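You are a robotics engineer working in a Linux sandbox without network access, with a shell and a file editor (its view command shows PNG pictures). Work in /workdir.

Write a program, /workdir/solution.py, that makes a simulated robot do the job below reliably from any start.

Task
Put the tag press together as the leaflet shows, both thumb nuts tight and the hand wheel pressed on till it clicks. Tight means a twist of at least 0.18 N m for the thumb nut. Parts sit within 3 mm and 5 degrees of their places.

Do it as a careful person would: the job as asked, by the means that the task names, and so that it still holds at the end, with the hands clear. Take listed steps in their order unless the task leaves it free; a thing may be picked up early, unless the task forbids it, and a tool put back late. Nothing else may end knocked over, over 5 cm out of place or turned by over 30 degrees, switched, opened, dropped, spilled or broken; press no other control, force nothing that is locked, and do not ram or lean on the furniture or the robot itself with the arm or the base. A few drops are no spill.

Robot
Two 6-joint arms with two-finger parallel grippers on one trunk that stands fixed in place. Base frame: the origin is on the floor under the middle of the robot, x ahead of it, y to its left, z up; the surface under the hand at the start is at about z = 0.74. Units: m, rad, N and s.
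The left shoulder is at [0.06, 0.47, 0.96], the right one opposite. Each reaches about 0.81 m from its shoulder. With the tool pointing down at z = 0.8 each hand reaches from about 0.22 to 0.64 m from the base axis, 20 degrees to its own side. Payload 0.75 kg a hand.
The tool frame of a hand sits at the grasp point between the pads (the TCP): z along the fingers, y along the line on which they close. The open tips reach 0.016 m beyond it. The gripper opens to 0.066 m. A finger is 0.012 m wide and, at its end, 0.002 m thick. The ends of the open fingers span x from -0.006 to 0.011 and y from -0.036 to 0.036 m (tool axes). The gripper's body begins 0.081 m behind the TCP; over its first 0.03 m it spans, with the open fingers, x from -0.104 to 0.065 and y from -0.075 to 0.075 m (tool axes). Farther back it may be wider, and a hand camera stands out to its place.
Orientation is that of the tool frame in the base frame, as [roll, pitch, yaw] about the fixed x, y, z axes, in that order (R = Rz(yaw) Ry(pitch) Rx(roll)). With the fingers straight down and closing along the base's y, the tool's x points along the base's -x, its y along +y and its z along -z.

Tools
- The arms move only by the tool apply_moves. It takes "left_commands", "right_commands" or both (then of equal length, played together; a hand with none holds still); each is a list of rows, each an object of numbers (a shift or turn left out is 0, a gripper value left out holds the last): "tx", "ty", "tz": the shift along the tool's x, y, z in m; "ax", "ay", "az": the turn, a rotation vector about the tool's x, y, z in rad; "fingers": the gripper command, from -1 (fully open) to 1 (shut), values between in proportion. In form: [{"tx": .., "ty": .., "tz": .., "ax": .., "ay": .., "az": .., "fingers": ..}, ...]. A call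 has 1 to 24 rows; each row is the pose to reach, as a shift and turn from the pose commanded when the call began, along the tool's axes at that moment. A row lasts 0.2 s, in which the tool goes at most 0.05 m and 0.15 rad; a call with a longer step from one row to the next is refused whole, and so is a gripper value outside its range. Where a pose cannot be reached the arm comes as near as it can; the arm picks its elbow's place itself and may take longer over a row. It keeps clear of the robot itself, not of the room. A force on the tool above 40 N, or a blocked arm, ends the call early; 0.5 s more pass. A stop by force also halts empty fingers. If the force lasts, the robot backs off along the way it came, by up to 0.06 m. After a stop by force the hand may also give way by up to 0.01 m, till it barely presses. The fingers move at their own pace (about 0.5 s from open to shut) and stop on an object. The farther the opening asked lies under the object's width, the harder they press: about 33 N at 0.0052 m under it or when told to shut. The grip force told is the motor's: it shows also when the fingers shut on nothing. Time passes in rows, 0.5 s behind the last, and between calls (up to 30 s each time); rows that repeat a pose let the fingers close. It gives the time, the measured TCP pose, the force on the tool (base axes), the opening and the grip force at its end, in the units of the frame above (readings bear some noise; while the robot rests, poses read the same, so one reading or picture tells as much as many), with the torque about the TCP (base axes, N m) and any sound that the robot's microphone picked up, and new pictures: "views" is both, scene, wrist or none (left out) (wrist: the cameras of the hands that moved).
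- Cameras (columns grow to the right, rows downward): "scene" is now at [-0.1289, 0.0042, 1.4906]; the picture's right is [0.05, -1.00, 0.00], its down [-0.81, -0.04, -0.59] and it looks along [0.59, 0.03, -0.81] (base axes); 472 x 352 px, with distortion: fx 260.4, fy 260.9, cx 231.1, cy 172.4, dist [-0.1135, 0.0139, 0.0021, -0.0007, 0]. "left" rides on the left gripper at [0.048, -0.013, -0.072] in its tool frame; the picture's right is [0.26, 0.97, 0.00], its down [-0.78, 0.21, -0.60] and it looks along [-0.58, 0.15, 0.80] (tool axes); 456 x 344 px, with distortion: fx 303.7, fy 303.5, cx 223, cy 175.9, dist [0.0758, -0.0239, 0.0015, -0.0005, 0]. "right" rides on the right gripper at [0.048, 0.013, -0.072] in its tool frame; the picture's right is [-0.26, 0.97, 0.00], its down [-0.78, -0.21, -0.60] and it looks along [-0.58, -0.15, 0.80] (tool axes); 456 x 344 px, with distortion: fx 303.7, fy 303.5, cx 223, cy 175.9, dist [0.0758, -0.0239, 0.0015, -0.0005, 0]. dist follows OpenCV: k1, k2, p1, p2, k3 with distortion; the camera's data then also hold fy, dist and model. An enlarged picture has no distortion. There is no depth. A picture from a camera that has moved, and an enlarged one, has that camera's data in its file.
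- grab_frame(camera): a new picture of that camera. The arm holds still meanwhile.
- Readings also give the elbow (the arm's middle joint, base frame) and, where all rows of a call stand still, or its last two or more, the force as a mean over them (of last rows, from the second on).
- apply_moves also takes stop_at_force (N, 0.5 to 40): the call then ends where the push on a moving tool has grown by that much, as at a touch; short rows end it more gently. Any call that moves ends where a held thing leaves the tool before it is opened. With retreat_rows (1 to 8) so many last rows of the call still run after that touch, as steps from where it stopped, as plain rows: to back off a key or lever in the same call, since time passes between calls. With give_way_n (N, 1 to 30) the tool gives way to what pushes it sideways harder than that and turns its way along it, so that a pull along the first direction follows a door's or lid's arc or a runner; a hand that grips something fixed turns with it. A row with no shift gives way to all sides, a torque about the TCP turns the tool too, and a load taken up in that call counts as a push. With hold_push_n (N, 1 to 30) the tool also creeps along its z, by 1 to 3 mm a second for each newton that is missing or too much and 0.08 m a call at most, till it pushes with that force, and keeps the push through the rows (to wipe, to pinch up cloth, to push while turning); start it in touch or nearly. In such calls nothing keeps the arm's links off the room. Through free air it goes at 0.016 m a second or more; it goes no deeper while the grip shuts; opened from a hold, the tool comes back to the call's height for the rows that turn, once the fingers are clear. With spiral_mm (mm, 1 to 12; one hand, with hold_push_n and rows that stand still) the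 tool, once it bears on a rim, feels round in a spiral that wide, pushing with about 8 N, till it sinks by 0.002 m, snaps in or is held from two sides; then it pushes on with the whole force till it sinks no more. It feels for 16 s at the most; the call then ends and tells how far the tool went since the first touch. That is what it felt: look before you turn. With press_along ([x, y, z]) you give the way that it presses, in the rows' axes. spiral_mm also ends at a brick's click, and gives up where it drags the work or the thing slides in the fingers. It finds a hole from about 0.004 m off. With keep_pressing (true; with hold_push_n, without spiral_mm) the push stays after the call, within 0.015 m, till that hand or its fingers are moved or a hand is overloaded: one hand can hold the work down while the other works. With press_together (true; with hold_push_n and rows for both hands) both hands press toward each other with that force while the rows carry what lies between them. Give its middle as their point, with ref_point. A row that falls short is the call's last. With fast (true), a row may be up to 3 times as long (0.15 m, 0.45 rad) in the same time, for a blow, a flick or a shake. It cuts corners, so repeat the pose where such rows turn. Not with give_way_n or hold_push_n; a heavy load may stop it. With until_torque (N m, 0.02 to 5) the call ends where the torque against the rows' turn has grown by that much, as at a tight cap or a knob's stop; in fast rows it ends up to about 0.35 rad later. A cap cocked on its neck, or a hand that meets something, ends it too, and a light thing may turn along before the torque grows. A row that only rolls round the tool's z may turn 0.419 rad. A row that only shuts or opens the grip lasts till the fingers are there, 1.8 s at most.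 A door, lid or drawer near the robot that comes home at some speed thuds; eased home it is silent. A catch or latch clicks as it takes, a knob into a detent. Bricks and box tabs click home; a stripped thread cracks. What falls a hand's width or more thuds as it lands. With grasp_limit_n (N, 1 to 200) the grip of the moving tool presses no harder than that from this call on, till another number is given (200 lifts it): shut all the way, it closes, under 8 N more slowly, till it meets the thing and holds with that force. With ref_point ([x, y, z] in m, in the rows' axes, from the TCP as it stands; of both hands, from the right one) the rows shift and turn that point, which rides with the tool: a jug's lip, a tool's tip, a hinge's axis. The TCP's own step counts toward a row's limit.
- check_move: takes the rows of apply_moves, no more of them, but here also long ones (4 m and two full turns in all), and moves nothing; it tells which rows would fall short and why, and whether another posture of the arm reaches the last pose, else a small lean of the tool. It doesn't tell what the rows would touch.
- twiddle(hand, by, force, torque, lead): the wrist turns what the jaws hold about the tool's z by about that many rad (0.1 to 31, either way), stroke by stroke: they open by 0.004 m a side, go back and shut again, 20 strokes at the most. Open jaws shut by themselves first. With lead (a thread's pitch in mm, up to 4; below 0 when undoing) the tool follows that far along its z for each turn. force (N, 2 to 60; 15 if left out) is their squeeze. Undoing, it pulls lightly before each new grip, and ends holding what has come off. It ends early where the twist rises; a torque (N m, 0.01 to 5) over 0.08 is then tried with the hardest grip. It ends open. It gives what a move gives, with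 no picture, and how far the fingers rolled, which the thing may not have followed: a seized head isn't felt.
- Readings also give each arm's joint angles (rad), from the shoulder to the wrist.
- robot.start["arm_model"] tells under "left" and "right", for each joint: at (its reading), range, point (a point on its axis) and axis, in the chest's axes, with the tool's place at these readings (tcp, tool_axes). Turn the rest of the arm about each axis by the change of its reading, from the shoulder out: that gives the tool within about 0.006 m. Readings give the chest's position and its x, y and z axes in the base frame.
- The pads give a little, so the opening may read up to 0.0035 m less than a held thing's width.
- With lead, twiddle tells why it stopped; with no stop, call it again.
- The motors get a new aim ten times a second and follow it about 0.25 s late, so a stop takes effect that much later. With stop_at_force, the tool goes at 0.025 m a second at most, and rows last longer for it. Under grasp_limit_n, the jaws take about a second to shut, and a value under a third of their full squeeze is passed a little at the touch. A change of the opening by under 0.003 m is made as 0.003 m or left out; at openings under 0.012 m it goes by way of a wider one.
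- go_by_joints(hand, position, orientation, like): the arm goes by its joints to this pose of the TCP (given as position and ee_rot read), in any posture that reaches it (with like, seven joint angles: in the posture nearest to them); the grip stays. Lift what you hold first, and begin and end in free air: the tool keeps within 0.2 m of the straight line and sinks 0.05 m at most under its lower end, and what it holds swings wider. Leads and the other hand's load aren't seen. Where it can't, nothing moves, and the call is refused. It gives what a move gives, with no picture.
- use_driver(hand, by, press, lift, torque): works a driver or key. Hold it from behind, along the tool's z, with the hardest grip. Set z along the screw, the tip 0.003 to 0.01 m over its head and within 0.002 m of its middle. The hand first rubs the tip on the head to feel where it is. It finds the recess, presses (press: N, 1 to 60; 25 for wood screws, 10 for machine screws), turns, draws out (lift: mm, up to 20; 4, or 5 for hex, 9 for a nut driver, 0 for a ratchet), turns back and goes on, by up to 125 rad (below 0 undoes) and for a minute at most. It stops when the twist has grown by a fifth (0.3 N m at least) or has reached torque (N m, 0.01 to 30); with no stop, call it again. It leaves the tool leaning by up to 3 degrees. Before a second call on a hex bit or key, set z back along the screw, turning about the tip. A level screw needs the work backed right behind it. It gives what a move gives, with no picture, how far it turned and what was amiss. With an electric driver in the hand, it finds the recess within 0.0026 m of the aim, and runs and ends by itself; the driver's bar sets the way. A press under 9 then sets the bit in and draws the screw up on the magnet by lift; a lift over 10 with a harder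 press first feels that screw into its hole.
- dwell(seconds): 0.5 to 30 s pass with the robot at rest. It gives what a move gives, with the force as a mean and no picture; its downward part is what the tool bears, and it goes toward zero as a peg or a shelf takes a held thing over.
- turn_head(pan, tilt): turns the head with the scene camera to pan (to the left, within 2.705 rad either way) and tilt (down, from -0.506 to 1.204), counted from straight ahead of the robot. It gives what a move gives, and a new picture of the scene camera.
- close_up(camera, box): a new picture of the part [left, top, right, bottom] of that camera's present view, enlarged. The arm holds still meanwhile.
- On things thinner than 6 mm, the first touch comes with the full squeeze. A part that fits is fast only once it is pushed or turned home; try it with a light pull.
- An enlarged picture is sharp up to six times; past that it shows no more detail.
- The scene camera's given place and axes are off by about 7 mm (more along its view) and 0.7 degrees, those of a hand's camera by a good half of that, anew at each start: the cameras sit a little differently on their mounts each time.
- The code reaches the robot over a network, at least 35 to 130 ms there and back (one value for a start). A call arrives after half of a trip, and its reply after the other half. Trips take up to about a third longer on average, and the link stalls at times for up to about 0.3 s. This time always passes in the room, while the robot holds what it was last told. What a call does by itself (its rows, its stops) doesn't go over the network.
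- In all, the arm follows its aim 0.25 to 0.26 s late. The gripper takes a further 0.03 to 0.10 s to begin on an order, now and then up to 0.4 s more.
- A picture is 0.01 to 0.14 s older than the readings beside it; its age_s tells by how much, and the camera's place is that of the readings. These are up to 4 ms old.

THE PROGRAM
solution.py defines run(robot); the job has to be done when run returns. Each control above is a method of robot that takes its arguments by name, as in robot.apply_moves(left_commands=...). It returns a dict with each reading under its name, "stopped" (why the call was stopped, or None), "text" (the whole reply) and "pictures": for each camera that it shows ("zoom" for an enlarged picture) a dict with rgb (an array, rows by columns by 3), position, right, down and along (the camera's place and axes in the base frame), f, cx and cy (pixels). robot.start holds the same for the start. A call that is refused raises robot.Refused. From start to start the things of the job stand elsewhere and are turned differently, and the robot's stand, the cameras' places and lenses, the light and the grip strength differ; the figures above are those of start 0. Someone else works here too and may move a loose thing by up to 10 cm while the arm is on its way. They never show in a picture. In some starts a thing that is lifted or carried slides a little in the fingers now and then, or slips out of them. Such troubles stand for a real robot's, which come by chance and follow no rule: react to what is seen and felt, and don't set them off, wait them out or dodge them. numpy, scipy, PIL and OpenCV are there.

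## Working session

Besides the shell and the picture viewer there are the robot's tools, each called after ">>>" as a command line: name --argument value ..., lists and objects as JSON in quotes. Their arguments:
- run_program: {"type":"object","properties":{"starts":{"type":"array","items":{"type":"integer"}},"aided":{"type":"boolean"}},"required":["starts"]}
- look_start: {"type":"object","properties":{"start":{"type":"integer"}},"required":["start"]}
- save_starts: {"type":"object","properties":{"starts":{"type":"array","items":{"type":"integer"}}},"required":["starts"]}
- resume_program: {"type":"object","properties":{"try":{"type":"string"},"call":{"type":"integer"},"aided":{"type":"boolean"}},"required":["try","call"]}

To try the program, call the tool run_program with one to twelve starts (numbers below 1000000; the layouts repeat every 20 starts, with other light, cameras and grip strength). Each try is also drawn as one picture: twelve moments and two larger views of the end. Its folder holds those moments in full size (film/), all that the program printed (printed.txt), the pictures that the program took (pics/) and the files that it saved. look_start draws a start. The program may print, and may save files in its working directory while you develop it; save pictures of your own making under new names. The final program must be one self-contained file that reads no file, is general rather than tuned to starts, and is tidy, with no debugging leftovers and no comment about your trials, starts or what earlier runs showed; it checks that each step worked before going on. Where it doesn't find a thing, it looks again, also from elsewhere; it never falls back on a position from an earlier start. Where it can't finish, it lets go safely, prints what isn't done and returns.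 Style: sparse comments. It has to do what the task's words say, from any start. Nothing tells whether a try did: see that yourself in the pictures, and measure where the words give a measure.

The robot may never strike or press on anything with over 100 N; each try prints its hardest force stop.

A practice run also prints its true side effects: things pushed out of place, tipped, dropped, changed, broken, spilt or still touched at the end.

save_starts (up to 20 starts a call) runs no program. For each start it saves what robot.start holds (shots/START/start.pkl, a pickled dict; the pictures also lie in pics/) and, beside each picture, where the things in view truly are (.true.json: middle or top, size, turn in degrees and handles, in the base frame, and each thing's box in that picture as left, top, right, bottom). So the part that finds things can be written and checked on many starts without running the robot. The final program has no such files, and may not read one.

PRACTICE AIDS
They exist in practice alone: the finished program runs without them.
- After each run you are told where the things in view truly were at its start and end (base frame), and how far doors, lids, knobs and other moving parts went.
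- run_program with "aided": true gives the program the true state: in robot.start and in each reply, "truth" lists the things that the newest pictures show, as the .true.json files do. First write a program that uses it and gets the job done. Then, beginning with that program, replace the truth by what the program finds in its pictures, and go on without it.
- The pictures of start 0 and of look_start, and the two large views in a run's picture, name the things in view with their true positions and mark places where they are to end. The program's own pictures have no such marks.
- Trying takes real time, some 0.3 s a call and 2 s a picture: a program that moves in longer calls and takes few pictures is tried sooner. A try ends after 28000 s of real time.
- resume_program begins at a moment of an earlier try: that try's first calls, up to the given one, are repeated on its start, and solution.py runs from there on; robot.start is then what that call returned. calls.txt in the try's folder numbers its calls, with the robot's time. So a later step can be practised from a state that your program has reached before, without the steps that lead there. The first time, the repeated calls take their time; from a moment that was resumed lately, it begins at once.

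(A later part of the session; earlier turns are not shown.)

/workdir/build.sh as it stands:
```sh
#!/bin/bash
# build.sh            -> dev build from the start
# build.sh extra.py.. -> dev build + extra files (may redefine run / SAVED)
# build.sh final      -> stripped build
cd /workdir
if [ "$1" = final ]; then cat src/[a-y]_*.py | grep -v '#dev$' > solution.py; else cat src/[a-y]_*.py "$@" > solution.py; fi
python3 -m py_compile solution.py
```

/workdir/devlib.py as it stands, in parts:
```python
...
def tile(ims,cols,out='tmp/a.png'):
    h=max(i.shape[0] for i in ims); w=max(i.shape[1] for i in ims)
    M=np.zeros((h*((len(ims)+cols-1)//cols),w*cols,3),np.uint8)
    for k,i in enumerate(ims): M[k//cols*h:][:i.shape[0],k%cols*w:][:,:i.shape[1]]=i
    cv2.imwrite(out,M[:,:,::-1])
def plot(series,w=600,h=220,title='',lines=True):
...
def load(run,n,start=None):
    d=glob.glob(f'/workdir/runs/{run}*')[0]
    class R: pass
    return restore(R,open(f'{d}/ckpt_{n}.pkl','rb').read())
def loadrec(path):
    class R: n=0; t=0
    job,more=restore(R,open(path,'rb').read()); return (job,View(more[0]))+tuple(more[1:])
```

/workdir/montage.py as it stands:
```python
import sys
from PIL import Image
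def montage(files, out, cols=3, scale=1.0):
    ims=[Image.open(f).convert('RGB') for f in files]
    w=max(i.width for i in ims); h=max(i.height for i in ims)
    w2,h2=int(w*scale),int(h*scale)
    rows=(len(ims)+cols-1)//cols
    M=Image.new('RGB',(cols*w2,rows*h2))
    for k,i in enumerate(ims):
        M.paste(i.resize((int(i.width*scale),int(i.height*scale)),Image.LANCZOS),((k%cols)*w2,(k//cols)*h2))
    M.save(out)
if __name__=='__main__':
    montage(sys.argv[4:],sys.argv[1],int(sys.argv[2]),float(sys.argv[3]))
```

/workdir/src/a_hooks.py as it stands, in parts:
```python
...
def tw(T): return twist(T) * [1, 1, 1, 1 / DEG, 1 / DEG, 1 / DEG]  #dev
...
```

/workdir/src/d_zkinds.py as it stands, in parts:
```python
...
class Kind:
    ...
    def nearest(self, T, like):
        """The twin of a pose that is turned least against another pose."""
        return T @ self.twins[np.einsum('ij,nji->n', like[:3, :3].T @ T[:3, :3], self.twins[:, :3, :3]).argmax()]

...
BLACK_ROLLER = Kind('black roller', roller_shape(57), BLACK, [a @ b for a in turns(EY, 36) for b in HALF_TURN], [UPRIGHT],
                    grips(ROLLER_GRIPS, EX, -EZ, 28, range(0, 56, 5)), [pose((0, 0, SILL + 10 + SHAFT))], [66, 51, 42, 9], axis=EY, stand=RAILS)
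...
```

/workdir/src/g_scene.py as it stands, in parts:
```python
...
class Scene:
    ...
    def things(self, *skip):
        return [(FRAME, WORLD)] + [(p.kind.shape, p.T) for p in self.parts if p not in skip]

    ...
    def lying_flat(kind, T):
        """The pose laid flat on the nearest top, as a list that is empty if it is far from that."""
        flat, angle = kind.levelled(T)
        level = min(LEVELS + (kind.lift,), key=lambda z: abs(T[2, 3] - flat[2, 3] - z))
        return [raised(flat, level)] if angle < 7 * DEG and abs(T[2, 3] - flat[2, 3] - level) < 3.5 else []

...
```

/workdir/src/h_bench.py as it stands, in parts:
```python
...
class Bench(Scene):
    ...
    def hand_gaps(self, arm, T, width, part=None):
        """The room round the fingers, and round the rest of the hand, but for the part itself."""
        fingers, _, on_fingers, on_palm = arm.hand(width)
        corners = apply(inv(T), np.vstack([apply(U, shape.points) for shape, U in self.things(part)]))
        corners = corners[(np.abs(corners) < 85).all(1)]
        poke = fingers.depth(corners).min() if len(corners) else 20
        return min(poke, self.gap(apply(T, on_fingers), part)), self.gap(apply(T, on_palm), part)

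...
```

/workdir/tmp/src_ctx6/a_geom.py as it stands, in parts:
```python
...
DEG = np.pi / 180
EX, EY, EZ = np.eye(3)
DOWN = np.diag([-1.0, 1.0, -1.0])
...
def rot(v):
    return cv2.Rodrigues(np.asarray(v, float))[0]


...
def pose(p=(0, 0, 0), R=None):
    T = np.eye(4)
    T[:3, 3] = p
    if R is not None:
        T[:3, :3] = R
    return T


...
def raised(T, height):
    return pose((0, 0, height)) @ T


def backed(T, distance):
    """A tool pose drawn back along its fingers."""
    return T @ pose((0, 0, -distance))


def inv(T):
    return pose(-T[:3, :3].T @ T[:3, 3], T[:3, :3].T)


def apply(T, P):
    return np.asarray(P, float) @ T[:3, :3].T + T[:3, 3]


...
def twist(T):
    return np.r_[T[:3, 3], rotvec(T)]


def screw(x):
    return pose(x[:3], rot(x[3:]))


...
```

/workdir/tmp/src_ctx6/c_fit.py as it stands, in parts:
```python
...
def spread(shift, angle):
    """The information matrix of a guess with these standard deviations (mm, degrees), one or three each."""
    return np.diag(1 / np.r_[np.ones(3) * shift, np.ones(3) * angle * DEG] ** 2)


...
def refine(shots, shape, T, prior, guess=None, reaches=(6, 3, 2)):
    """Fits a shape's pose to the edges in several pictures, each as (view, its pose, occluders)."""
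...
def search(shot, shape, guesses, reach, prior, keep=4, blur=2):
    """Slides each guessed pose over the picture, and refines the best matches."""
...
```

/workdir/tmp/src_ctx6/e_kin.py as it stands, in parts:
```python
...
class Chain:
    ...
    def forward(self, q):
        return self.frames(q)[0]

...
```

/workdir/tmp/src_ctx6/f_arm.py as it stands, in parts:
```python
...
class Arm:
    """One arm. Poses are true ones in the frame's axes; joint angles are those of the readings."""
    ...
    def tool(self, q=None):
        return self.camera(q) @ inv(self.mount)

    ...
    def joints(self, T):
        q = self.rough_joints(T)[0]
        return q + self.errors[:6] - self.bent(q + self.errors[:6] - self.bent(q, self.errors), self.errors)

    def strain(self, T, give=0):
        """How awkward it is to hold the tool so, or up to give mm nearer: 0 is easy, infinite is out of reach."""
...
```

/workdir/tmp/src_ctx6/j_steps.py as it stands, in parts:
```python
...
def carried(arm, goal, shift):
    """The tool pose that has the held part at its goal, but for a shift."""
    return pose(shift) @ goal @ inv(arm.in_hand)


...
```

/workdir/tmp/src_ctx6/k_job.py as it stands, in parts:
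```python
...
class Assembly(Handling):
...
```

```bash
cd /workdir; for r in 028_start33 028_start36; do echo $r; grep -E "=====|CHECK|TROUBLE|NUT|NOT SEATED|SWEEP|  home|PLAN|GRASP" runs/$r/notes.txt | sed -E 's/ +/ /g; s/cpu [0-9.]+//' | cut -c1-170 | grep -v "^=====" | head -90; done
```

```text
028_start33
CHECKPOINT 13 t 9.30  03:31:09
PLAN forked bearing right 3.27 1 seat [ 0. -43. 50.] grip [ 14.87 0. 22.98 -0. -165. -0. ] tool [ -98.6 109.37 49.05 -176.28 -16.42 -23.46]
GRASP forked bearing miss [-0.47 -0.43 -1.5 -0.09 -0.09 -0.15] after [ 0.34 -0.79 -1.48 0.07 0.15 -0.16] width 19.10 20.40 32.90
 home 1 0.94 [0.11 0.2 ] aimed [0. 0.]
CHECKPOINT 62 t 136.60  03:32:54
PLAN forked bearing left 3.66 1 seat [ 0. 43. 50.] grip [ 16.51 0. 21.48 -0. -150. -0. ] tool [-107.25 216.77 47.7 -131.71 -89.91 -35.07]
GRASP forked bearing miss [ 0.38 0.79 -0.61 -0.1 -0.01 -0.01] after [ 0.42 0.94 -0.36 -0.15 -0.01 -0.11] width 19.10 20.40 32.70
 home 1 0.72 [ 0.24 -0.32] aimed [0. 0.]
CHECKPOINT 112 t 227.80  03:34:45
PLAN black roller left 5.79 2 spot [-122. 120. 13.73] grip [ 0. 2.9 10.5 127.28 -127.28 0. ] tool [ -35.52 177.54 24.6 -127.67 125.57 1.49]
GRASP black roller miss [ 0.56 -0.62 -0.85 0.23 -0. -0.09] after [ 0.66 -0.52 -0.65 0.23 -0.01 0.03] width 26.90 28 33.40
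CHECKPOINT 133 t 287.00  03:35:55
PLAN black roller right 3.22 1 seat [ 0. 0. 39.] grip [ 0. 5.75 9.87 -122.05 -122.05 -10.68] tool [-122. 125.75 23.61 -122.05 -122.05 -10.68]
GRASP black roller miss [ 0.33 0.44 -1.02 0.08 0.3 0.04] after [ 0.53 0.25 -0.99 0.08 0.3 0.04] width 26.90 28 33.00
TROUBLE the black roller has slid in the fingers 
CHECKPOINT 309 t 645.00  03:48:19
PLAN black roller right 4.56 1 seat [ 0. 0. 39.] grip [ 0. -2.9 10.5 127.28 127.28 0. ] tool [ -73.68 122.76 23.64 -165.45 42.58 -3.21]
GRASP black roller miss [ 1.59 0.8 -0.65 -0.12 -0.01 0.1 ] after [ 1.56 0.31 -0.87 -0. 0.06 0.09] width 26.90 28 33.10
 home 1 -0.81 [ 0.32 -0.47] aimed [0. 0.]
CHECKPOINT 345 t 725.80  03:50:17
PLAN bed plate left 10.29 1 seat [ 0. 0. 57.] grip [-42.71 0. 9.61 166.3 0. 68.88] tool [ 83.9 232.8 21.84 102.69 -99.04 42.28]
GRASP bed plate miss [ 1.95 -0.71 0.48 0.07 -0.01 -0.03] after [ 2.27 -2.1 0.5 0.43 0.09 0. ] width 56.90 58 33.40
 home 1 -1.39 [ 0.13 -0.22] aimed [0. 0.]
CHECKPOINT 380 t 793.50  03:52:00
PLAN steel roller left 4.38 1 seat [ 0. 0. 75.] grip [ 0. -13.49 7.98 110.4 -110.4 29.58] tool [ 20.12 167.07 21.63 115.06 -108.47 28.81]
GRASP steel roller miss [-0.01 -0.49 -1.01 0.05 -0.13 0.19] after [ 0.42 -0.99 -1.13 0.17 -0.07 0.19] width 27.70 28 33.00
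 home 1 0.03 [-0.56 -0.52] aimed [0. 0.]
 home 2 0.36 [ 0.01 -1.1 ] aimed [0. 0.]
 home 3 0.53 [-0.01 -1.14] aimed [0. 0.]
 home 4 0.22 [ 0.25 -0.42] aimed [0. 0.]
CHECKPOINT 423 t 873.70  03:54:09
PLAN brass block right 4.26 1 seat [ 0. -43. 89.5] grip [ 1.47 0. 18.88 0. 170. 0. ] tool [ -2.31 -111.34 28.19 -91.26 143.62 9.33]
GRASP brass block miss [-1.59 -1.38 -1.78 0.21 -0.24 -0.08] after [-1.21 -1.52 -1.14 0.21 -0.24 -0.08] width 19.50 20.40 32.30
 home 1 -1.00 [ 0.47 -0.05] aimed [0. 0.]
CHECKPOINT 453 t 949.00  03:55:59
PLAN brass block right 14.88 2 spot [ -15. -200. 9.5] grip [ 0. 8.26 7.36 97.52 97.52 -45.48] tool [-175.11 -250.65 12.49 -169.16 -3.71 -58.53]
GRASP brass block miss [ 27.89 3.5 -59.04 0.88 -3.82 -0.21] after [ 27.58 4. -59.45 0.74 -3.7 0.1 ] width 0.00 32 23.50
TROUBLE the fingers missed the brass block 
CHECKPOINT 481 t 1007.40  03:57:12
PLAN brass block right 14.89 2 spot [ -15. -200. 9.5] grip [ 0. 8.26 7.36 97.52 97.52 -45.48] tool [-175.13 -250.6 12.44 -169.42 -3.83 -59.21]
GRASP brass block miss [ 52.25 7.14 -48.36 -8.23 -2.37 11.77] after [ 52.14 6.92 -48.08 -8.3 -2.15 11.48] width 0.00 32 25.80
TROUBLE the fingers missed the brass block 
CHECKPOINT 508 t 1065.40  03:58:22
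PLAN brass block right 14.89 2 spot [ -15. -200. 9.5] grip [ 0. 8.26 7.36 97.52 97.52 -45.48] tool [-175.17 -250.56 12.47 -169.41 -3.89 -59.43]
GRASP brass block miss [ 54.94 7.14 -47.69 -9.29 -0.66 14.04] after [ 55.23 6.81 -47.54 -9.14 -0.55 14.11] width 0.00 32 23.80
TROUBLE the fingers missed the brass block 
CHECKPOINT 535 t 1124.20  03:59:37
PLAN brass block right 14.88 2 spot [ -15. -200. 9.5] grip [ 0. 8.26 7.36 97.52 97.52 -45.48] tool [-175.15 -250.61 12.42 -169.21 -3.76 -59.38]
GRASP brass block miss [ 52.51 5.83 -48.5 -7.43 -2.2 11.96] after [ 53.42 4.99 -48.21 -6.82 -1.76 11.9 ] width 0.00 32 23.00
TROUBLE the fingers missed the brass block 
CHECKPOINT 562 t 1182.00  04:00:53
PLAN brass block right 14.89 2 spot [ -15. -200. 9.5] grip [ 0. 8.26 7.36 97.52 97.52 -45.48] tool [-175.14 -250.63 12.4 -169.36 -3.66 -59.3 ]
GRASP brass block miss [ 53.31 6.62 -48.18 -8.04 -1.51 11.32] after [ 52.66 6.44 -48.2 -7.9 -1.66 11.36] width 0.00 32 23.80
TROUBLE the fingers missed the brass block 
CHECKPOINT 589 t 1241.40  04:02:12
PLAN brass block right 14.89 2 spot [ -15. -200. 9.5] grip [ 0. 8.26 7.36 97.52 97.52 -45.48] tool [-175.15 -250.6 12.48 -169.47 -3.74 -59.1 ]
GRASP brass block miss [ 50.7 6.66 -48.98 -7.3 -3.5 11.4 ] after [ 50.88 5.33 -48.56 -6.94 -3.5 11.19] width 0.00 32 24.70
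TROUBLE the fingers missed the brass block 
CHECKPOINT 616 t 1300.40  04:03:25
PLAN brass block right 14.90 2 spot [ -15. -200. 9.5] grip [ 0. 8.26 7.36 97.52 97.52 -45.48] tool [-175.1 -250.64 12.35 -169.26 -3.87 -59.28]
GRASP brass block miss [ 52.1 4.64 -48.84 -7.05 -1.95 12.44] after [ 50.67 3.96 -48.44 -6.56 -2.35 11.96] width 0.00 32 24.40
TROUBLE the fingers missed the brass block 
CHECKPOINT 643 t 1359.50  04:04:36
PLAN brass block right 14.87 2 spot [ -15. -200. 9.5] grip [ 0. 8.26 7.36 97.52 97.52 -45.48] tool [-175.18 -250.59 12.48 -169.16 -3.95 -59.39]
GRASP brass block miss [ 51.77 10.85 -48.84 -6.01 -2.87 13.01] after [ 50.69 10.37 -48.57 -5.85 -3.16 12.95] width 0.00 32 25.20
TROUBLE the fingers missed the brass block 
CHECKPOINT 670 t 1418.50  04:05:45
PLAN brass block right 14.89 2 spot [ -15. -200. 9.5] grip [ 0. 8.26 7.36 97.52 97.52 -45.48] tool [-175.1 -250.63 12.4 -169.33 -3.6 -59.2 ]
GRASP brass block miss [ 51.05 5.56 -49.15 -8. -3.4 12.26] after [ 51. 5.75 -49.24 -8.05 -3.28 12.27] width 0.00 32 23.40
TROUBLE the fingers missed the brass block 
CHECKPOINT 687 t 1463.60  04:06:35
028_start36
CHECKPOINT 9 t 8.80  03:30:35
PLAN forked bearing right 3.33 1 seat [ 0. -43. 50.] grip [ 14.87 0. 22.98 -0. -165. -0. ] tool [-119.89 125.08 48.89 -178.34 -0.52 -23.47]
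GRASP forked bearing miss [-1.14 0.23 0.4 0.06 -0.02 -0.07] after [-1.04 0.24 0.44 0.04 -0.13 0.05] width 19.20 20.40 33.40
 home 1 1.66 [0.26 0.25] aimed [0. 0.]
CHECKPOINT 58 t 106.00  03:32:07
PLAN forked bearing left 3.64 1 seat [ 0. 43. 50.] grip [ 16.01 0. 22.02 -0. -155. -0. ] tool [ -94.57 216.57 47.95 -17.69 -153.87 -3.57]
GRASP forked bearing miss [ 1.3 -0.44 -0.42 -0.26 -0.05 0.01] after [ 1.22 -0.65 -0.13 -0.04 -0.06 0.16] width 19.20 20.40 33.10
 home 2 1.13 [-0.15 0.08] aimed [0. 0.5]
CHECKPOINT 115 t 206.10  03:34:02
PLAN black roller left 6.51 2 spot [-70. 120. 13.73] grip [ 0. 2.9 10.5 127.28 -127.28 0. ] tool [ -35.24 177.83 24.23 -127.49 126.9 0.17]
GRASP black roller miss [-0.3 0.16 -0.29 0.13 0.05 -0.06] after [-0.4 0.06 -0.19 0.13 0.05 -0.06] width 27.00 28 32.90
CHECKPOINT 137 t 271.30  03:35:25
PLAN black roller right 3.84 1 seat [ 0. 0. 39.] grip [ 0. 2.9 10.5 127.28 -127.28 0. ] tool [ -73.42 119.87 24.07 -164.5 44.08 -3.86]
GRASP black roller miss [ 0.79 -0.87 0.6 -0.24 0.11 0.04] after [ 0.8 -1.1 0.63 -0.36 0.11 0.04] width 27.00 28 32.80
 home 2 -0.63 [ 0.76 -2.65] aimed [0. 0.]
CHECKPOINT 180 t 348.20  03:37:05
PLAN bed plate left 9.60 1 seat [ 0. 0. 57.] grip [-42.71 0. 9.61 166.3 0. 68.88] tool [ 90.52 224.85 21.83 100.5 -101.07 42.4 ]
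GRASP bed plate miss [-0.49 -0.52 0.17 0.27 0.2 0.2 ] after [-0.34 -1.14 0.02 0.31 0.08 0.43] width 57.00 58 32.70
 home 1 -1.25 [0.91 0.08] aimed [0. 0.]
CHECKPOINT 214 t 407.50  03:38:24
PLAN steel roller left 4.29 1 seat [ 0. 0. 75.] grip [ 0. -13.49 7.98 110.4 -110.4 29.58] tool [ 24.9 161.33 21.82 114.37 -110.03 27.7 ]
GRASP steel roller miss [ 0.97 -0.98 -1.62 -0.09 0.1 -0.09] after [ 1.42 -1.17 -1.41 0.06 0.17 0.08] width 27.50 28 33.50
 home 1 -0.01 [-0.4 0.05] aimed [0. 0.]
CHECKPOINT 244 t 462.70  03:39:23
PLAN brass block right 3.98 1 seat [ 0. -43. 89.5] grip [ -2.9 0. 18.5 180. 0. 0. ] tool [-139.7 48.27 27.49 111.73 139.74 -0.13]
GRASP brass block miss [ 0.41 0.46 -1.92 -0.19 0.26 -0.01] after [ 0.39 0.56 -1.82 -0.19 0.26 -0.07] width 19.40 20.40 33.00
 home 1 -0.24 [0.53 0.6 ] aimed [0. 0.]
CHECKPOINT 277 t 527.30  03:40:31
PLAN brass block right 5.09 1 seat [ 0. 43. 89.5] grip [ -4.25 0. 17.87 179.32 0. 15.69] tool [ -64.93 -161.79 26.96 57.01 -161.92 5.36]
GRASP brass block miss [ 0.38 -0.37 -2.08 -0.01 0.13 0.21] after [ 0.33 -0.35 -1.77 -0.01 0.01 0.2 ] width 19.40 20.40 33.20
 home 1 0.94 [0.6 0.33] aimed [0. 0.]
NOT SEATED
CHECKPOINT 311 t 582.20  03:41:33
PLAN brass block right 5.23 1 seat [ 0. 43. 89.5] grip [ -4.25 0. 17.87 179.32 0. 15.69] tool [ -3.5 42.31 110.13 -178.48 0. -16.4 ]
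GRASP brass block miss [ 0.71 -1.27 -1.19 0.16 0.14 0.25] after [ 0.06 -0.36 -0.93 -0.12 0.03 0.25] width 19.40 20.40 33.10
 home 1 1.00 [0.59 0.41] aimed [0. 0.]
NOT SEATED
CHECKPOINT 344 t 637.10  03:42:53
PLAN brass block right 5.04 1 seat [ 0. 43. 89.5] grip [ -4.25 0. 17.87 179.32 0. 15.69] tool [ -3.49 42.95 110.6 -178.75 -0.15 -15.95]
GRASP brass block miss [-0.54 0.61 -0.17 -0.17 -0.13 -0.06] after [-0.43 -0.09 -0.28 -0.06 -0.01 -0.06] width 19.70 20.40 33.00
 home 1 0.30 [0.33 0.9 ] aimed [0. 0.]
CHECKPOINT 377 t 691.10  03:44:21
PLAN bridge right 4.35 1 seat [ 0. 0. 104.] grip [ 0. 2.9 15. 127.28 -127.28 0. ] tool [ 88.11 -162.79 28.93 127.54 126.74 -0.74]
GRASP bridge miss [ 1.72 -0.04 -0.87 0.04 0.05 -0.32] after [ 1.74 0.33 -0.65 -0.07 0.23 -0.21] width 55.40 56 32.80
 home 1 -0.88 [ 0.38 -0.07] aimed [0. 0.]
CHECKPOINT 408 t 749.40  03:45:38
PLAN thumb nut right 2.50 1 seat [ 20. -43. 123.] grip [ -2.8 -0.75 13.5 178.46 23.49 0. ] tool [-130.01 -68.94 21.17 178.17 25.43 0.9 ]
TROUBLE the thumb nut is not where it was seen 
CHECKPOINT 423 t 775.70  03:46:05
PLAN thumb nut right 2.58 1 seat [ 20. -43. 123.] grip [ -2.8 -0.75 13.5 178.46 23.49 0. ] tool [ -88.46 -131.75 20.47 114.05 139.19 -0.44]
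GRASP thumb nut miss [ 1.2 -0.65 -0.15 0.02 0.02 -0.27] after [ 1.15 -0.47 -0.05 -0.09 0.02 -0.27] width 26.70 27 33.30
 home 2 -0.81 [-0.45 -0.83] aimed [ 0. -0.75]
CHECKPOINT 456 t 826.10  03:47:30
SWEEP right 300.00 [ 17.2 -43.75 136.5 178.46 23.49 0. ]
NUT True [ 19.72 -42.68 115.69 -0.06 -0.16 86.39]
CHECKPOINT 530 t 1024.00  03:56:31
PLAN thumb nut right 6.47 1 seat [-20. 43. 123.] grip [ 3.48 0.93 13.21 159.83 21.04 -66.2 ] tool [-177.7 -260.72 12.6 -159.09 50.33 -66. ]
PLAN thumb nut right 4.53 1 seat [-20. 43. 123.] grip [ 7.94 2.13 7.71 16.34 -124.15 8.51] tool [-159.79 -265.47 16.53 11.76 -164.12 4.7 ]
GRASP thumb nut miss [-0.7 -0.84 -0.88 -0.13 -0.24 0.26] after [-0.51 -0.9 -0.74 -0.17 -0.24 0.14] width 26.70 27 33.20
 home 2 -0.96 [0.31 0.37] aimed [ 0. -0.25]
CHECKPOINT 569 t 1084.00  03:58:04
SWEEP right 300.00 [-22.63 41.77 136.5 175.73 38.96 0. ]
NUT True [-22.11 43.06 115.63 0.22 -0.16 160.81]
CHECKPOINT 664 t 1305.30  04:07:31
PLAN hand wheel right 2.50 1 seat [ 0. -86. 75.] grip [ -2.9 0. 8. 180. 0. 0. ] tool [ 3.93 -198.06 29.91 146.64 103.92 0.37]
GRASP hand wheel miss [ 0.84 0.72 -2.2 -0.22 0.33 -0.19] after [ 0.51 0.67 -1.53 -0.27 0.1 -0.59] width 52.40 54 32.80
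 home 1 -0.80 [-0.29 -0.58] aimed [0. 0.]
CHECKPOINT 706 t 1382.00  04:09:53
```

```bash
cd /workdir && awk '/CHECKPOINT 453/,/CHECKPOINT 481/' runs/028_start33/notes.txt | sed -E 's/ +/ /g' | cut -c1-260 | head -50; python3 - <<'E'
from devlib import *
j=load('028_start33',453); a=j.arms[1]
print(a.chain.limits/DEG)
T=screw(np.array([-175.11,-250.65,12.49,-169.16*DEG,-3.71*DEG,-58.53*DEG]))
for U in (T,backed(T,28),backed(T,55)): print(a.joints(U)/DEG)
print(a.chain.points, a.chain.shoulder)
E
```

```text
CHECKPOINT 453 t 949.00 cpu 177.64 03:55:59
===== a brass block is not in its place
PLAN brass block right 14.88 2 spot [ -15. -200. 9.5] grip [ 0. 8.26 7.36 97.52 97.52 -45.48] tool [-175.11 -250.65 12.49 -169.16 -3.71 -58.53]
travel right [-191.53 -251.52 69.53 -169.16 -3.71 -58.53] height 140
track 0.57 1697 [-0.27 0.04 0. 0. 0. 0.11]
 locate 0.78 180 other 0.79 207 True
 lying 0.63 0.79 [ 0.54 0.22 -2.62 0.63 1.26 0.12]
 ways [(np.float64(0.794), np.float64(-0.0)), (np.float64(0.652), np.float64(0.0))]
 [s138_locate] 0.79 207 [ 1.7 1.4 3.3 -0.6 -3.2 -0.8]
travel right [-192.4 -249.41 36.36 -168.34 -2.86 -63.58] height 0
 lying 0.56 0.79 [-0.66 0.05 2.55 0.49 1.14 -0.04]
 [s139_locate] 0.79 207 [-0.1 0.2 0.1 0. -0.2 0.1]
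 approach [ 27.95 3.4 -59.11 0.93 -3.82 -0.21] [0.6 0.4 2.9]
 approach [ 27.95 3.51 -59.11 0.87 -3.82 -0.21] [0.2 0. 2.5]
 approach [ 27.89 3.5 -59.04 0.88 -3.82 -0.21] [1.7 0.2 2.4]
GRASP brass block miss [ 27.89 3.5 -59.04 0.88 -3.82 -0.21] after [ 27.58 4. -59.45 0.74 -3.7 0.1 ] width 0.00 32 23.50
TROUBLE the fingers missed the brass block 
travel right [-169.66 -361.8 252.51 6.64 -179.76 1.11] height 0
track 0.57 1697 [-0.2 0.04 0. 0. 0. 0.11]
survey bridge 0.73 280 [ 93.27 -151.9 13.97 -0.49 0.26 1.52] taken
survey bridge 0.08 280 [-137.32 -38.93 14.32 -1.38 2.79 0.37] 
survey hand wheel 0.71 487 [-141.77 -12.49 21.79 0.04 -0.89 5.06] taken
survey brass block 0.42 96 [-167.99 -250.35 3.99 69.07 -66.57 -67.88] taken
survey thumb nut 0.71 178 [ -99.87 -226.98 7.09 -0.26 -0.86 16.21] taken
survey thumb nut 0.69 179 [ 66.18 -242.72 7.22 0.3 0.52 -6.19] taken
survey thumb nut 0.20 208 [131.85 388.6 8. 85.17 21.68 22.8 ] 
 [s140_survey] 
 [s141_survey] 
 [s142_survey] 
CHECKPOINT 481 t 1007.40 cpu 203.40 03:57:12
[[-175.  175.]
 [-104.   70.]
 [   2.  178.]
 [-175.  175.]
 [-105.  126.]
 [-175.  175.]]
[  63.77   22.15  156.45 -114.11   36.68   -0.53]
[  68.99   14.56  158.64 -102.03   35.32   -9.16]
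[ 74.4    6.82 159.99 -88.07  35.66 -19.94]
[[  59.9  -470.2   912.  ]
 [  59.9  -470.2   960.  ]
 [ 119.44 -470.19 1260.01]
 [ 119.47 -470.2  1459.96]
 [ 119.44 -470.17 1560.05]
 [ 119.46 -470.25 1664.77]] [  59.9 -470.2  960. ]
```

```bash
cd /workdir && awk '/CHECKPOINT 133/,/CHECKPOINT 309/' runs/028_start33/notes.txt | grep -v "    feed" | sed -E 's/ +/ /g' | cut -c1-200 | head -90
```

```text
CHECKPOINT 133 t 287.00 cpu 79.67 03:35:55
===== a black roller is not in its place
PLAN black roller right 3.22 1 seat [ 0. 0. 39.] grip [ 0. 5.75 9.87 -122.05 -122.05 -10.68] tool [-122. 125.75 23.61 -122.05 -122.05 -10.68]
travel left [-179.1 482.28 255.3 4.21 177.45 3.11] height 0
travel right [-122. 130.6 80.31 -122.05 -122.05 -10.68] height 0
track 0.29 1523 [-2.97 0.48 -0. -0. 0. 0.34]
 locate 0.73 223 other 0.74 224 True
 lying 0.62 0.74 [0.09 0.03 0.44 0.05 3.88 0.02]
 [s053_locate] 0.74 224 [-3.7 5. -1.1 -0. -3.9 -0. ]
travel right [-128.11 126.16 50.95 -123.42 -124.12 -15. ] height 0
 lying 0.52 0.61 [-0.02 0.11 0.93 1.01 3.73 0. ]
 [s054_locate] 0.52 212 [ 0.5 -0.1 -0.6 -0.1 3.9 -0.1]
 approach [ 1.26 -0.71 1.16 -0.01 -0.05 -0.07] [ -6.69 -12.34 2.4 ]
 approach [ 0.33 0.44 -1.02 0.08 0.3 0.04] [ -6.77 -12.89 2.49]
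GRASP black roller miss [ 0.33 0.44 -1.02 0.08 0.3 0.04] after [ 0.53 0.25 -0.99 0.08 0.3 0.04] width 26.90 28 33.00
 [s055_hold] 0.65 0.65 185 [-0.1 -0.2 0.4 -0. -0.2 0.1]
sight_near 172.50 [ 6.39 -0. -34.41 0. 0. 0. ]
travel right [ 0.21 6.04 171.41 -121.6 -121.91 -11.19] height 120
 [s056_sight] 0.53 324 [0.5 0.8 0.2 0.1 0. 0.1]
travel right [ 0.21 6.04 136.41 -121.6 -121.91 -11.19] height 140
 [s057_hold] 0.65 0.65 184 [ 0.1 0. -0.2 -0. 0.3 -0. ]
 [s058_sight] 0.54 377 [-0.3 -0.1 -0.2 0.1 -0.1 -0.2]
 [s059_hold] 0.29 0.63 158 [ 0.5 -0. -2.7 0. -11.2 -0.2]
 [s060_sight] 0.48 407 [ 0.3 0.4 0.1 0. -0. 0.1]
 held up 1 34.62 [0.47 0.36] aimed [0. 0.]
 held up 2 15.83 [0.29 1.32] aimed [0. 0.]
 held up 3 15.64 [-0.01 0.89] aimed [ 0. -0.25]
 [s061_hold] 0.62 0.62 158 [-0. 0. -0. -0. -0.5 0.1]
 [s062_sight] 0.57 421 [ 0.6 -0.8 0.7 -0.3 -0.2 0.1]
 held up 4 14.95 [-0.43 1.34] aimed [ 0. -0.75]
 held up 5 24.74 [-0.45 0.11] aimed [ 0. -0.5]
 held up 6 15.22 [0.19 0.54] aimed [ 0.5 -0.5]
 [s063_hold] 0.61 0.61 157 [-0.1 -0. -0.1 -0.1 -0.6 0.2]
 [s064_sight] 0.57 433 [ 0.2 -1.2 -0.5 0.1 0. -0.5]
 held up 7 15.96 [-0.23 1.31] aimed [ 0.25 -1. ]
 held up 8 17.30 [-0.39 1.52] aimed [ 0. -0.5]
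 held up 9 16.91 [-0.34 0.89] aimed [ 0.25 -0.5 ]
 [s065_hold] 0.64 0.64 158 [-0.1 -0.1 -0.1 -0.2 -0.1 0.4]
 [s066_sight] 0.57 403 [-0.5 -1.3 0.6 -0. -0.2 -0.3]
 held up 10 16.43 [-0.37 1.39] aimed [ 0.25 -0.5 ]
track 0.52 1553 [ 0.34 -2.59 0. -0. 0. -0.6 ]
sight_near 172.50 [ 13.48 -0.02 -32.3 0. 0. 0. ]
travel right [ 0.27 4.29 169.33 -114.11 -115.43 -22.82] height 0
 [s067_sight] 0.56 348 [-0.5 1.8 -0.4 0.1 0.1 0.6]
travel right [ 0.27 4.29 134.33 -114.11 -115.43 -22.82] height 140
 [s068_hold] 0.65 0.65 157 [-0.1 0. 0.1 0. 0.4 -0.1]
 [s069_sight] 0.54 440 [-0.1 0.3 -0.1 -0.1 0. 0.1]
 held up 11 16.65 [-0.14 2.01] aimed [ 0. -0.25]
 held up 12 16.67 [-0.3 1.64] aimed [ 0. -0.25]
 [s070_hold] 0.60 0.59 157 [ 0.1 0. -0.1 0. -0.4 -0.1]
 [s071_sight] 0.55 410 [ 0.3 -0.2 0. -0.1 -0.2 0. ]
 held up 13 17.05 [-0.27 1.31] aimed [ 0. -0.25]
 held up 14 16.86 [-1.25 -0.09] aimed [ 0. -0.5]
 held up 15 16.47 [-0.78 -0.3 ] aimed [ 0.5 -0.5]
 [s072_hold] 0.59 0.59 157 [-0. 0. 0. 0. -0.1 -0.1]
 [s073_sight] 0.55 399 [-0.7 -1.4 0.2 -0. -0.1 -0.2]
 held up 16 16.83 [-0.1 1.23] aimed [ 0.75 -0.25]
 held up 17 17.08 [0.39 0.67] aimed [ 0. -0.5]
 held up 18 31.81 [0.97 0.67] aimed [ 0. -0.75]
 [s074_hold] 0.72 0.72 158 [ 0. -0. -0.4 -0.1 -0.5 0.3]
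 [s075_sight] 0.57 454 [ 0.8 -0.8 -0.3 0. 0.1 -0.5]
 held up 19 37.41 [1.63 1.43] aimed [-0.25 -0.75]
 held up 20 34.30 [0.99 0.76] aimed [ 0. -0.5]
track 0.53 1571 [ 0.32 -2.65 0. -0. 0. -0.94]
sight_near 172.50 [ 13.79 -0.04 -32.17 0. 0. 0. ]
travel right [ 0.27 4.35 169.02 -113.73 -115.13 -23.28] height 140
 [s076_sight] 0.57 330 [-0.3 1.9 0. 0.1 -0. 0.7]
travel right [ 0.27 4.35 134.02 -113.73 -115.13 -23.28] height 140
 [s077_hold] 0.25 0.69 160 [ 0.8 -0. -2.1 -0.1 -10.3 0.2]
 [s078_sight] 0.55 443 [-0. 0.7 0.1 -0. -0.1 -0. ]
 held up 21 38.81 [2.89 0.65] aimed [-0.25 -0.5 ]
 [s079_hold] 0.58 0.62 153 [ 1. -0.1 -1.5 0.3 -5.8 -0.4]
 [s080_sight] 0.66 418 [-0.6 0.8 -0.2 -0.1 0. 0.2]
TROUBLE the black roller has slid in the fingers 
 [s081_hold] 0.63 0.63 152 [-0.2 0.1 0.1 0.1 -1.6 -0.1]
travel right [ -69.03 116.63 39.48 -151.04 50.93 -64.83] height 200
 [s082_hold] 0.51 0.67 154 [ 1. 0.2 1.6 0.5 1. -0.5]
travel right [-170.64 -362.03 254.19 5.91 -179.75 1.51] height 75
track 0.58 1593 [-0.51 -0.34 0.01 -0. 0. -0.32]
survey bed plate 0.69 333 [ 85.27 190.1 12.32 0.19 0.39 91.92] taken
survey bridge 0.73 280 [ 93.24 -151.98 13.94 -0.48 0.22 1.52] taken
survey bridge 0.08 280 [-137.5 -39.07 14.23 -0.69 3.34 0.67] 
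survey hand wheel 0.71 489 [-141.88 -12.54 21.86 0.14 -1.03 2. ] taken
survey brass block 0.70 303 [ -2.78 -112.21 9.28 0.95 -1.21 64.87] taken
survey brass block 0.40 96 [-168.02 -250.31 4. 69.2 -66.02 -68.31] taken
survey black roller 0.64 267 [-70.34 122.88 13.27 -0.16 0.67 61.15] taken
survey black roller 0.14 261 [ 62.97 -229. 14.38 2.75 0.1 5.49] 
survey thumb nut 0.72 178 [ -99.89 -227.05 7.02 -0.24 -0.53 16.52] taken
survey thumb nut 0.68 179 [ 66.23 -242.78 7.13 0.37 0.23 22.83] taken
survey thumb nut 0.22 215 [131.77 390.89 7.95 95.61 14.17 14.83] 
```

```bash
cd /workdir && cat show.sh; python3 montage.py tmp/a.png 3 0.8 runs/028_start33/s053* runs/028_start33/s054* runs/028_start33/s057* runs/028_start33/s059* runs/028_start33/s060* runs/028_start33/s061*; awk '/CHECKPOINT 133/,/held up 3/' runs/028_start33/notes.txt | grep -E "feed|held" | sed -E 's/ +/ /g' | cut -c1-200 | head -40
```

```text
#!/bin/bash
# show.sh run from to [cols] [scale]
d=$(ls -d /workdir/runs/$1* | head -1); f=""
for i in $(seq $2 $3); do f="$f $(ls $d/s$(printf %03d $i)_*.jpg 2>/dev/null)"; done
python3 /workdir/montage.py /workdir/tmp/a.png ${4:-3} ${5:-0.75} $f
 feed 70.50 False [ 0.24 1.48 68.23 0.24 0.25 0.36] [0.71 1.91 1.7 ]
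 feed 61.50 False [-0.35 -1.23 57.01 -0.16 0.19 -0.44] [1.93 1.14 1.49]
 feed 46.50 False [-0. -0.38 48.07 0.12 -0.03 -0.07] [0.44 0.43 4.96]
 feed 37.50 False [ 0.42 0.46 45.04 0.29 -0.21 -0.16] [-0.55 -0.11 8.72]
 feed 37.50 True [-0.1 0.88 39.59 0.01 -0.02 0.05] [-5.12 -4.17 7.26]
 feed 27.59 False [ 0.23 0.7 32.77 0.12 -0.3 0. ] [0.67 1.19 2.65]
 feed 27.59 True [ 0.7 0.66 31.94 0.36 -0.19 0.14] [-0.21 -0.41 12.62]
 held up 1 34.62 [0.47 0.36] aimed [0. 0.]
 feed 37.50 False [-1.24 -1.47 37.83 0.01 -0.18 0.19] [1.14 1.88 1.71]
 feed 25.83 False [-0.08 0.72 26.34 0.03 -0.17 0.37] [-4.4 -3.09 1.83]
 feed 13.50 False [ 0.06 1.18 16.03 0.27 -0.23 0.24] [0.37 1.43 4.79]
 feed 4.50 False [ 0.33 1.29 15.83 0.33 -0.12 0.12] [-7.16 -6.23 15.91]
 feed 4.50 True [ 0.29 1.32 15.83 0.45 0.03 -0.04] [-6.64 -3.82 15.1 ]
 held up 2 15.83 [0.29 1.32] aimed [0. 0.]
 feed 20.03 False [-0.29 0.66 26.52 0.2 -0.18 0.25] [-0.4 0.53 2.8 ]
 feed 20.03 True [-0.43 0.29 18.77 -0.08 -0.05 0.42] [-2.25 0.03 4.88]
 feed 13.50 False [-0.59 0.42 16.77 0.05 0.16 0.34] [-2.71 -2.18 3.88]
 feed 13.50 True [-0.33 0.98 15.55 0.28 0.14 0. ] [ 3.05 1.95 11.53]
 feed 4.50 False [-0.01 0.89 15.64 0.33 0.03 -0.04] [-1.2 -0.98 14.93]
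 feed 4.50 True [-0.01 0.89 15.64 0.33 0.03 -0.04] [ 1.7 2.18 13.85]
 held up 3 15.64 [-0.01 0.89] aimed [ 0. -0.25]
```

View /workdir/tmp/a.png

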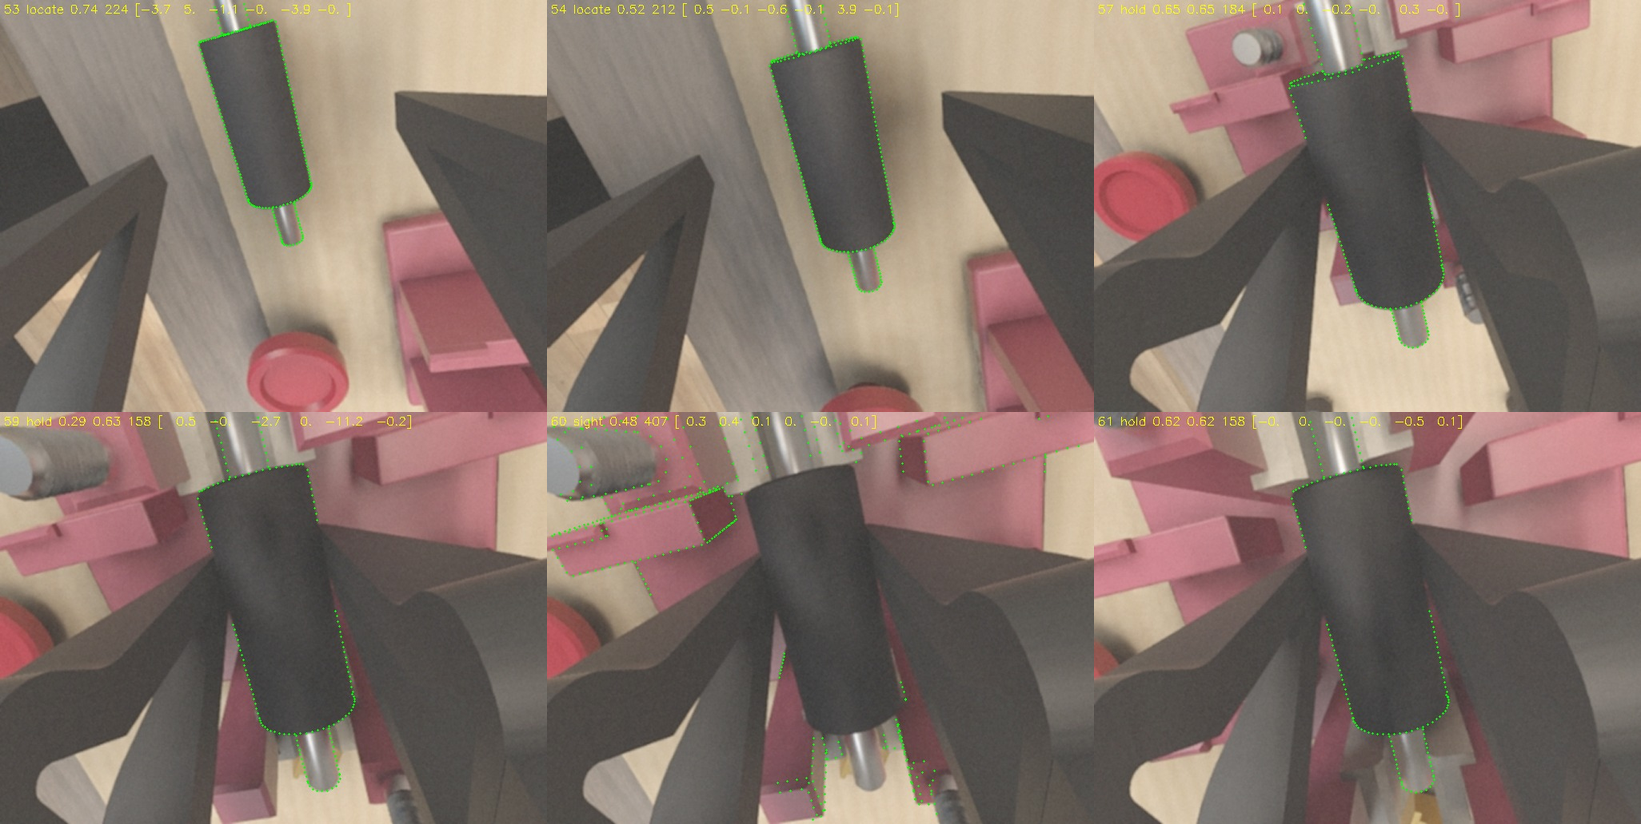

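```bash
cd /workdir && python3 - <<'E'
from devlib import *
import os; os.chdir('tmp/w')
for n in ('057','061'):
    j,v,a=loadrec(f'/workdir/runs/028_start33/r{n}_hold.pkl')
    goal=BLACK_ROLLER.nearest(BLACK_ROLLER.seats[0],a.tool()@a.in_hand)
    print(n,[ (d,np.round(j.hand_gaps(a,carried(a,goal,d*EZ),27),1).tolist()) for d in (0,8,16,20,30)], tw(carried(a,goal,0*EZ)))
for n in ('053','054'):
    j,v,a,p,known=loadrec(f'/workdir/runs/028_start33/r{n}_locate.pkl')
    shot=j.shot(a,v,j.things(p))
    f=search(shot,p.kind.shape,[p.T],36,spread((12,12,3),(5,5,12)),blur=3)[0]; print(f.score,tw(f.T))
    g=refine([shot],p.kind.shape,f.T,spread((12,12,3),(5,5,12)),reaches=(2,)); print(' again',g.score,tw(g.T))
    fl=j.lying_flat(p.kind,f.T); print(tw(fl[0]))
    g=search(shot,p.kind.shape,fl,24,spread((5,5,.3),(.3,.3,5)))[0]; print(' flat',g.score,tw(g.T))
    g=search(shot,p.kind.shape,fl,24,spread((5,5,1),(.3,5,5)))[0]; print(' flat2',g.score,tw(g.T))
E
cat > exp/c1.py <<'E'
def run(robot):
    b=Assembly(robot); rng=np.random.default_rng(0); out=[]
    for arm in b.arms: arm.run([arm.home],40)
    for k in range(900):
        arm=b.arms[k%3==0]
        while True:
            p=np.array([rng.uniform(180,420),rng.uniform(-100,480)*arm.side,rng.uniform(755,900)])
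            a=rng.uniform(0,2*np.pi); R=rot(np.array([np.cos(a),np.sin(a),0])*rng.uniform(0,60)*DEG)@rot(EZ*rng.uniform(-np.pi,np.pi))@DOWN
            T=pose(p,R)
            if np.isfinite(arm.strain(T)) and (arm.joints(T)[2]>115*DEG or apply(T,arm.chain.wrist)[0]<200 or rng.random()<0.1): break
        q=arm.joints(T); qa=arm.joints(raised(T,100)); path=[arm.q+(qa-arm.q)*s for s in np.linspace(0,1,7)[1:]]+[arm.joints(raised(T,50)),q]
        back=inv(arm.chain.forward(arm.aim-arm.SAG))
        rows=[dict(zip(('tx','ty','tz','ax','ay','az'),map(float,twist(back@arm.chain.forward(x))*[.001,.001,.001,1,1,1]))) for x in path]
        try: r=robot.check_move(**{f'{arm.name}_commands':rows})
        except robot.Refused as e: r={'text':'REFUSED '+str(e)}
        if k<3: print(r.keys(), r['text'][:600])
        out.append((arm.name,T,q,r['text']))
    pickle.dump(out,open('log.pkl','wb'))
E
./build.sh exp/c1.py
```

```text
057 [(0, [6.0, 10.2]), (8, [5.8, 11.5]), (16, [4.8, 18.1]), (20, [5.2, 20.0]), (30, [8.0, 20.0])] [   0.21    6.04   50.41 -121.6  -121.91  -11.19]
061 [(0, [-3.8, 0.4]), (8, [-2.9, 1.4]), (16, [-0.5, 8.7]), (20, [-0.5, 12.7]), (30, [-0.5, 20.0])] [   0.21    4.2    48.42 -115.62 -115.45  -21.9 ]
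0.7282190132270674 [-125.73  125.04   12.5    -0.04    6.8    -0.02]
 again 0.699573367804616 [-125.78  125.02   12.04   -0.17    7.12    0.  ]
[-125.73  125.04   13.73    0.     10.     -0.01]
 flat 0.617318221535227 [-125.61  125.07   13.07    0.02   10.      0.06]
 flat2 0.7012241861079144 [-125.72  125.04   12.48   -0.03   16.97    0.01]
0.6071596774364236 [-125.08  125.02   12.1    -1.09   -3.73   -0.09]
 again 0.6100222125293102 [-125.08  125.02   12.08   -1.08   -4.51   -0.07]
[-125.08  125.02   13.73   -0.     -0.     -0.09]
 flat 0.519904890492654 [-125.1   125.13   13.03   -0.09   -0.     -0.09]
 flat2 0.6230326365340559 [-125.09  125.02   12.86   -0.06   -3.89   -0.04]
```

>>> run_program --starts '[33]'

```text
start 33: the program ran to its end; ended at 138 s after 902 calls; force stops 0; side effects: none; picture: runs/029_start33/film.png
truly, at the start (base frame, m): forked bearing middle [0.366, 0.052, 0.772], turned 101.0 degrees; brass pressure block middle [0.443, -0.177, 0.755], turned 152.0 degrees; forked bearing middle [0.349, 0.172, 0.772], turned 159.0 degrees; brass pressure block middle [0.274, -0.31, 0.75], turned 0.0 degrees; black roller middle [0.415, 0.115, 0.76], turned -1.0 degrees; steel roller middle [0.475, 0.104, 0.76], turned 1.0 degrees; press bed plate middle [0.54, 0.122, 0.76], turned 0.0 degrees; press bridge middle [0.538, -0.22, 0.76], turned -90.0 degrees; thumb nut middle [0.342, -0.288, 0.754], turned 103.0 degrees; thumb nut middle [0.507, -0.309, 0.754], turned -83.0 degrees; hand wheel middle [0.308, -0.073, 0.76], turned 92.0 degrees; tag press frame middle [0.45, -0.06, 0.807], turned -90.0 degrees; tag press board middle [0.44, -0.06, 0.748], turned -90.0 degrees
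truly, at the end (base frame, m): forked bearing middle [0.366, 0.052, 0.772], turned 101.0 degrees; brass pressure block middle [0.443, -0.177, 0.755], turned 152.0 degrees; forked bearing middle [0.349, 0.172, 0.772], turned 159.0 degrees; brass pressure block middle [0.274, -0.31, 0.75], turned 0.0 degrees; black roller middle [0.415, 0.115, 0.76], turned -1.0 degrees; steel roller middle [0.475, 0.104, 0.76], turned 1.0 degrees; press bed plate middle [0.54, 0.122, 0.76], turned 0.0 degrees; press bridge middle [0.538, -0.22, 0.76], turned -90.0 degrees; thumb nut middle [0.342, -0.288, 0.754], turned 103.0 degrees; thumb nut middle [0.507, -0.309, 0.754], turned -83.0 degrees; hand wheel middle [0.308, -0.073, 0.76], turned 92.0 degrees; tea towel middle [0.643, 0.377, 0.762], its own corners [[0.779, 0.391, 0.741], [0.659, 0.439, 0.741], [0.516, 0.293, 0.741], [0.623, 0.43, 0.77]], 20% lying open
dict_keys(['stopped', 'text', 'every row is in reach', 'pictures']) every row is in reach
dict_keys(['stopped', 'text', 'every row is in reach', 'pictures']) every row is in reach
dict_keys(['stopped', 'text', 'every row is in reach', 'pictures']) every row is in reach
```

```bash
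cd /workdir && python3 - <<'E'
from devlib import *
import collections,re
out=pickle.load(open('runs/029_start33/log.pkl','rb'))
c=collections.Counter(re.sub(r'[-\d.]+','#',o[3])[:230] for o in out)
for k,v in c.most_common(8): print(v,k)
bad=[o for o in out if o[3]!='every row is in reach']
print(len(bad)); print(bad[0][3]); print(bad[1][3])
E
```

```text
615 every row is in reach
32 left hand would fall short: row # (row #: the arm would meet the robot's body; short by # m and # rad; no clear posture reaches the last pose from here; it does with the tool turned by [#, #, #] rad about the base axes)
26 left hand would fall short: row #, #, # (row #: joint # at its end (# is at the shoulder); short by # m and # rad; another posture of the arm reaches the last pose)
22 left hand would fall short: row #, # (row #: the arm would meet the robot's body; short by # m and # rad; no clear posture reaches the last pose from here)
21 left hand would fall short: row #, #, #, # (row #: joint # at its end (# is at the shoulder); short by # m and # rad; another posture of the arm reaches the last pose)
20 left hand would fall short: row # (row #: the arm would meet the robot's body; short by # m and # rad; no clear posture reaches the last pose from here)
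19 right hand would fall short: row # (row #: the arm would meet the robot's body; short by # m and # rad; no clear posture reaches the last pose from here; it does with the tool turned by [#, #, #] rad about the base axes)
14 right hand would fall short: row #, #, # (row #: joint # at its end (# is at the shoulder); short by # m and # rad; another posture of the arm reaches the last pose)
285
right hand would fall short: row 8 (row 8: the arm would meet the robot's body; short by 0.017 m and 0.0 rad; no clear posture reaches the last pose from here; it does with the tool turned by [-0.209, -0.14, -0.087] rad about the base axes)
right hand would fall short: row 8 (row 8: the arm would meet the robot's body; short by 0.017 m and 0.0 rad; no clear posture reaches the last pose from here; it does with the tool turned by [-0.052, 0.244, -0.07] rad about the base axes)
```

```bash
cd /workdir && python3 - <<'E'
from devlib import *
import collections,re
out=pickle.load(open('runs/029_start33/log.pkl','rb'))
st=pickle.load(open('shots/13/start.pkl','rb'))
class R: start=st
arms={n:Arm(R,n) for n in('left','right')}
X=[];Y=[]
for name,T,q,t in out:
    y=0 if t=='every row is in reach' else 1 if "robot's body" in t else 2 if 'at its end' in t else 3
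    a=arms[name]; w=apply(T,a.chain.wrist); 
    X.append(np.r_[q/DEG*[a.side,1,1,a.side,1,a.side], w*[1,a.side,1], T[:3,3]*[1,a.side,1]]); Y.append(y)
X=np.array(X);Y=np.array(Y); print(np.bincount(Y))
print(collections.Counter(re.search(r'joint (\d)',o[3]).group(1) for o,y in zip(out,Y) if y==2))
for o,y,x in zip(out,Y,X):
    if y==3: print(x[:6].round(),o[3][:150]); break
print(X[Y==2][:8,:6].round())
ims=[]
for i,j,n in((1,2,'q1 q2'),(2,4,'q2 q4'),(0,2,'q0 q2'),(6,7,'wx wy'),(6,8,'wx wz'),(3,2,'q3 q2')):
    ims.append(plot([(X[Y==k,i],X[Y==k,j],0) for k in (0,1,2)],520,420,n))
tile(ims,3)
E
```

```text
[615 147 138]
Counter({'6': 136, '5': 2})
[[ -35.   15.  140.  110.   17.   73.]
 [  35.   -4.  151.  -22.   17. -165.]
 [  59.   15.  120.  -15.   45. -164.]
 [  72.   44.   75.  -14.   86. -122.]
 [  73.   12.  127.  -31.   57. -148.]
 [  39.    7.  152.  -71.   61. -153.]
 [ -72.   12.  143.   68.   38.  122.]
 [ -53.   29.  152.   98.   46.  147.]]
```

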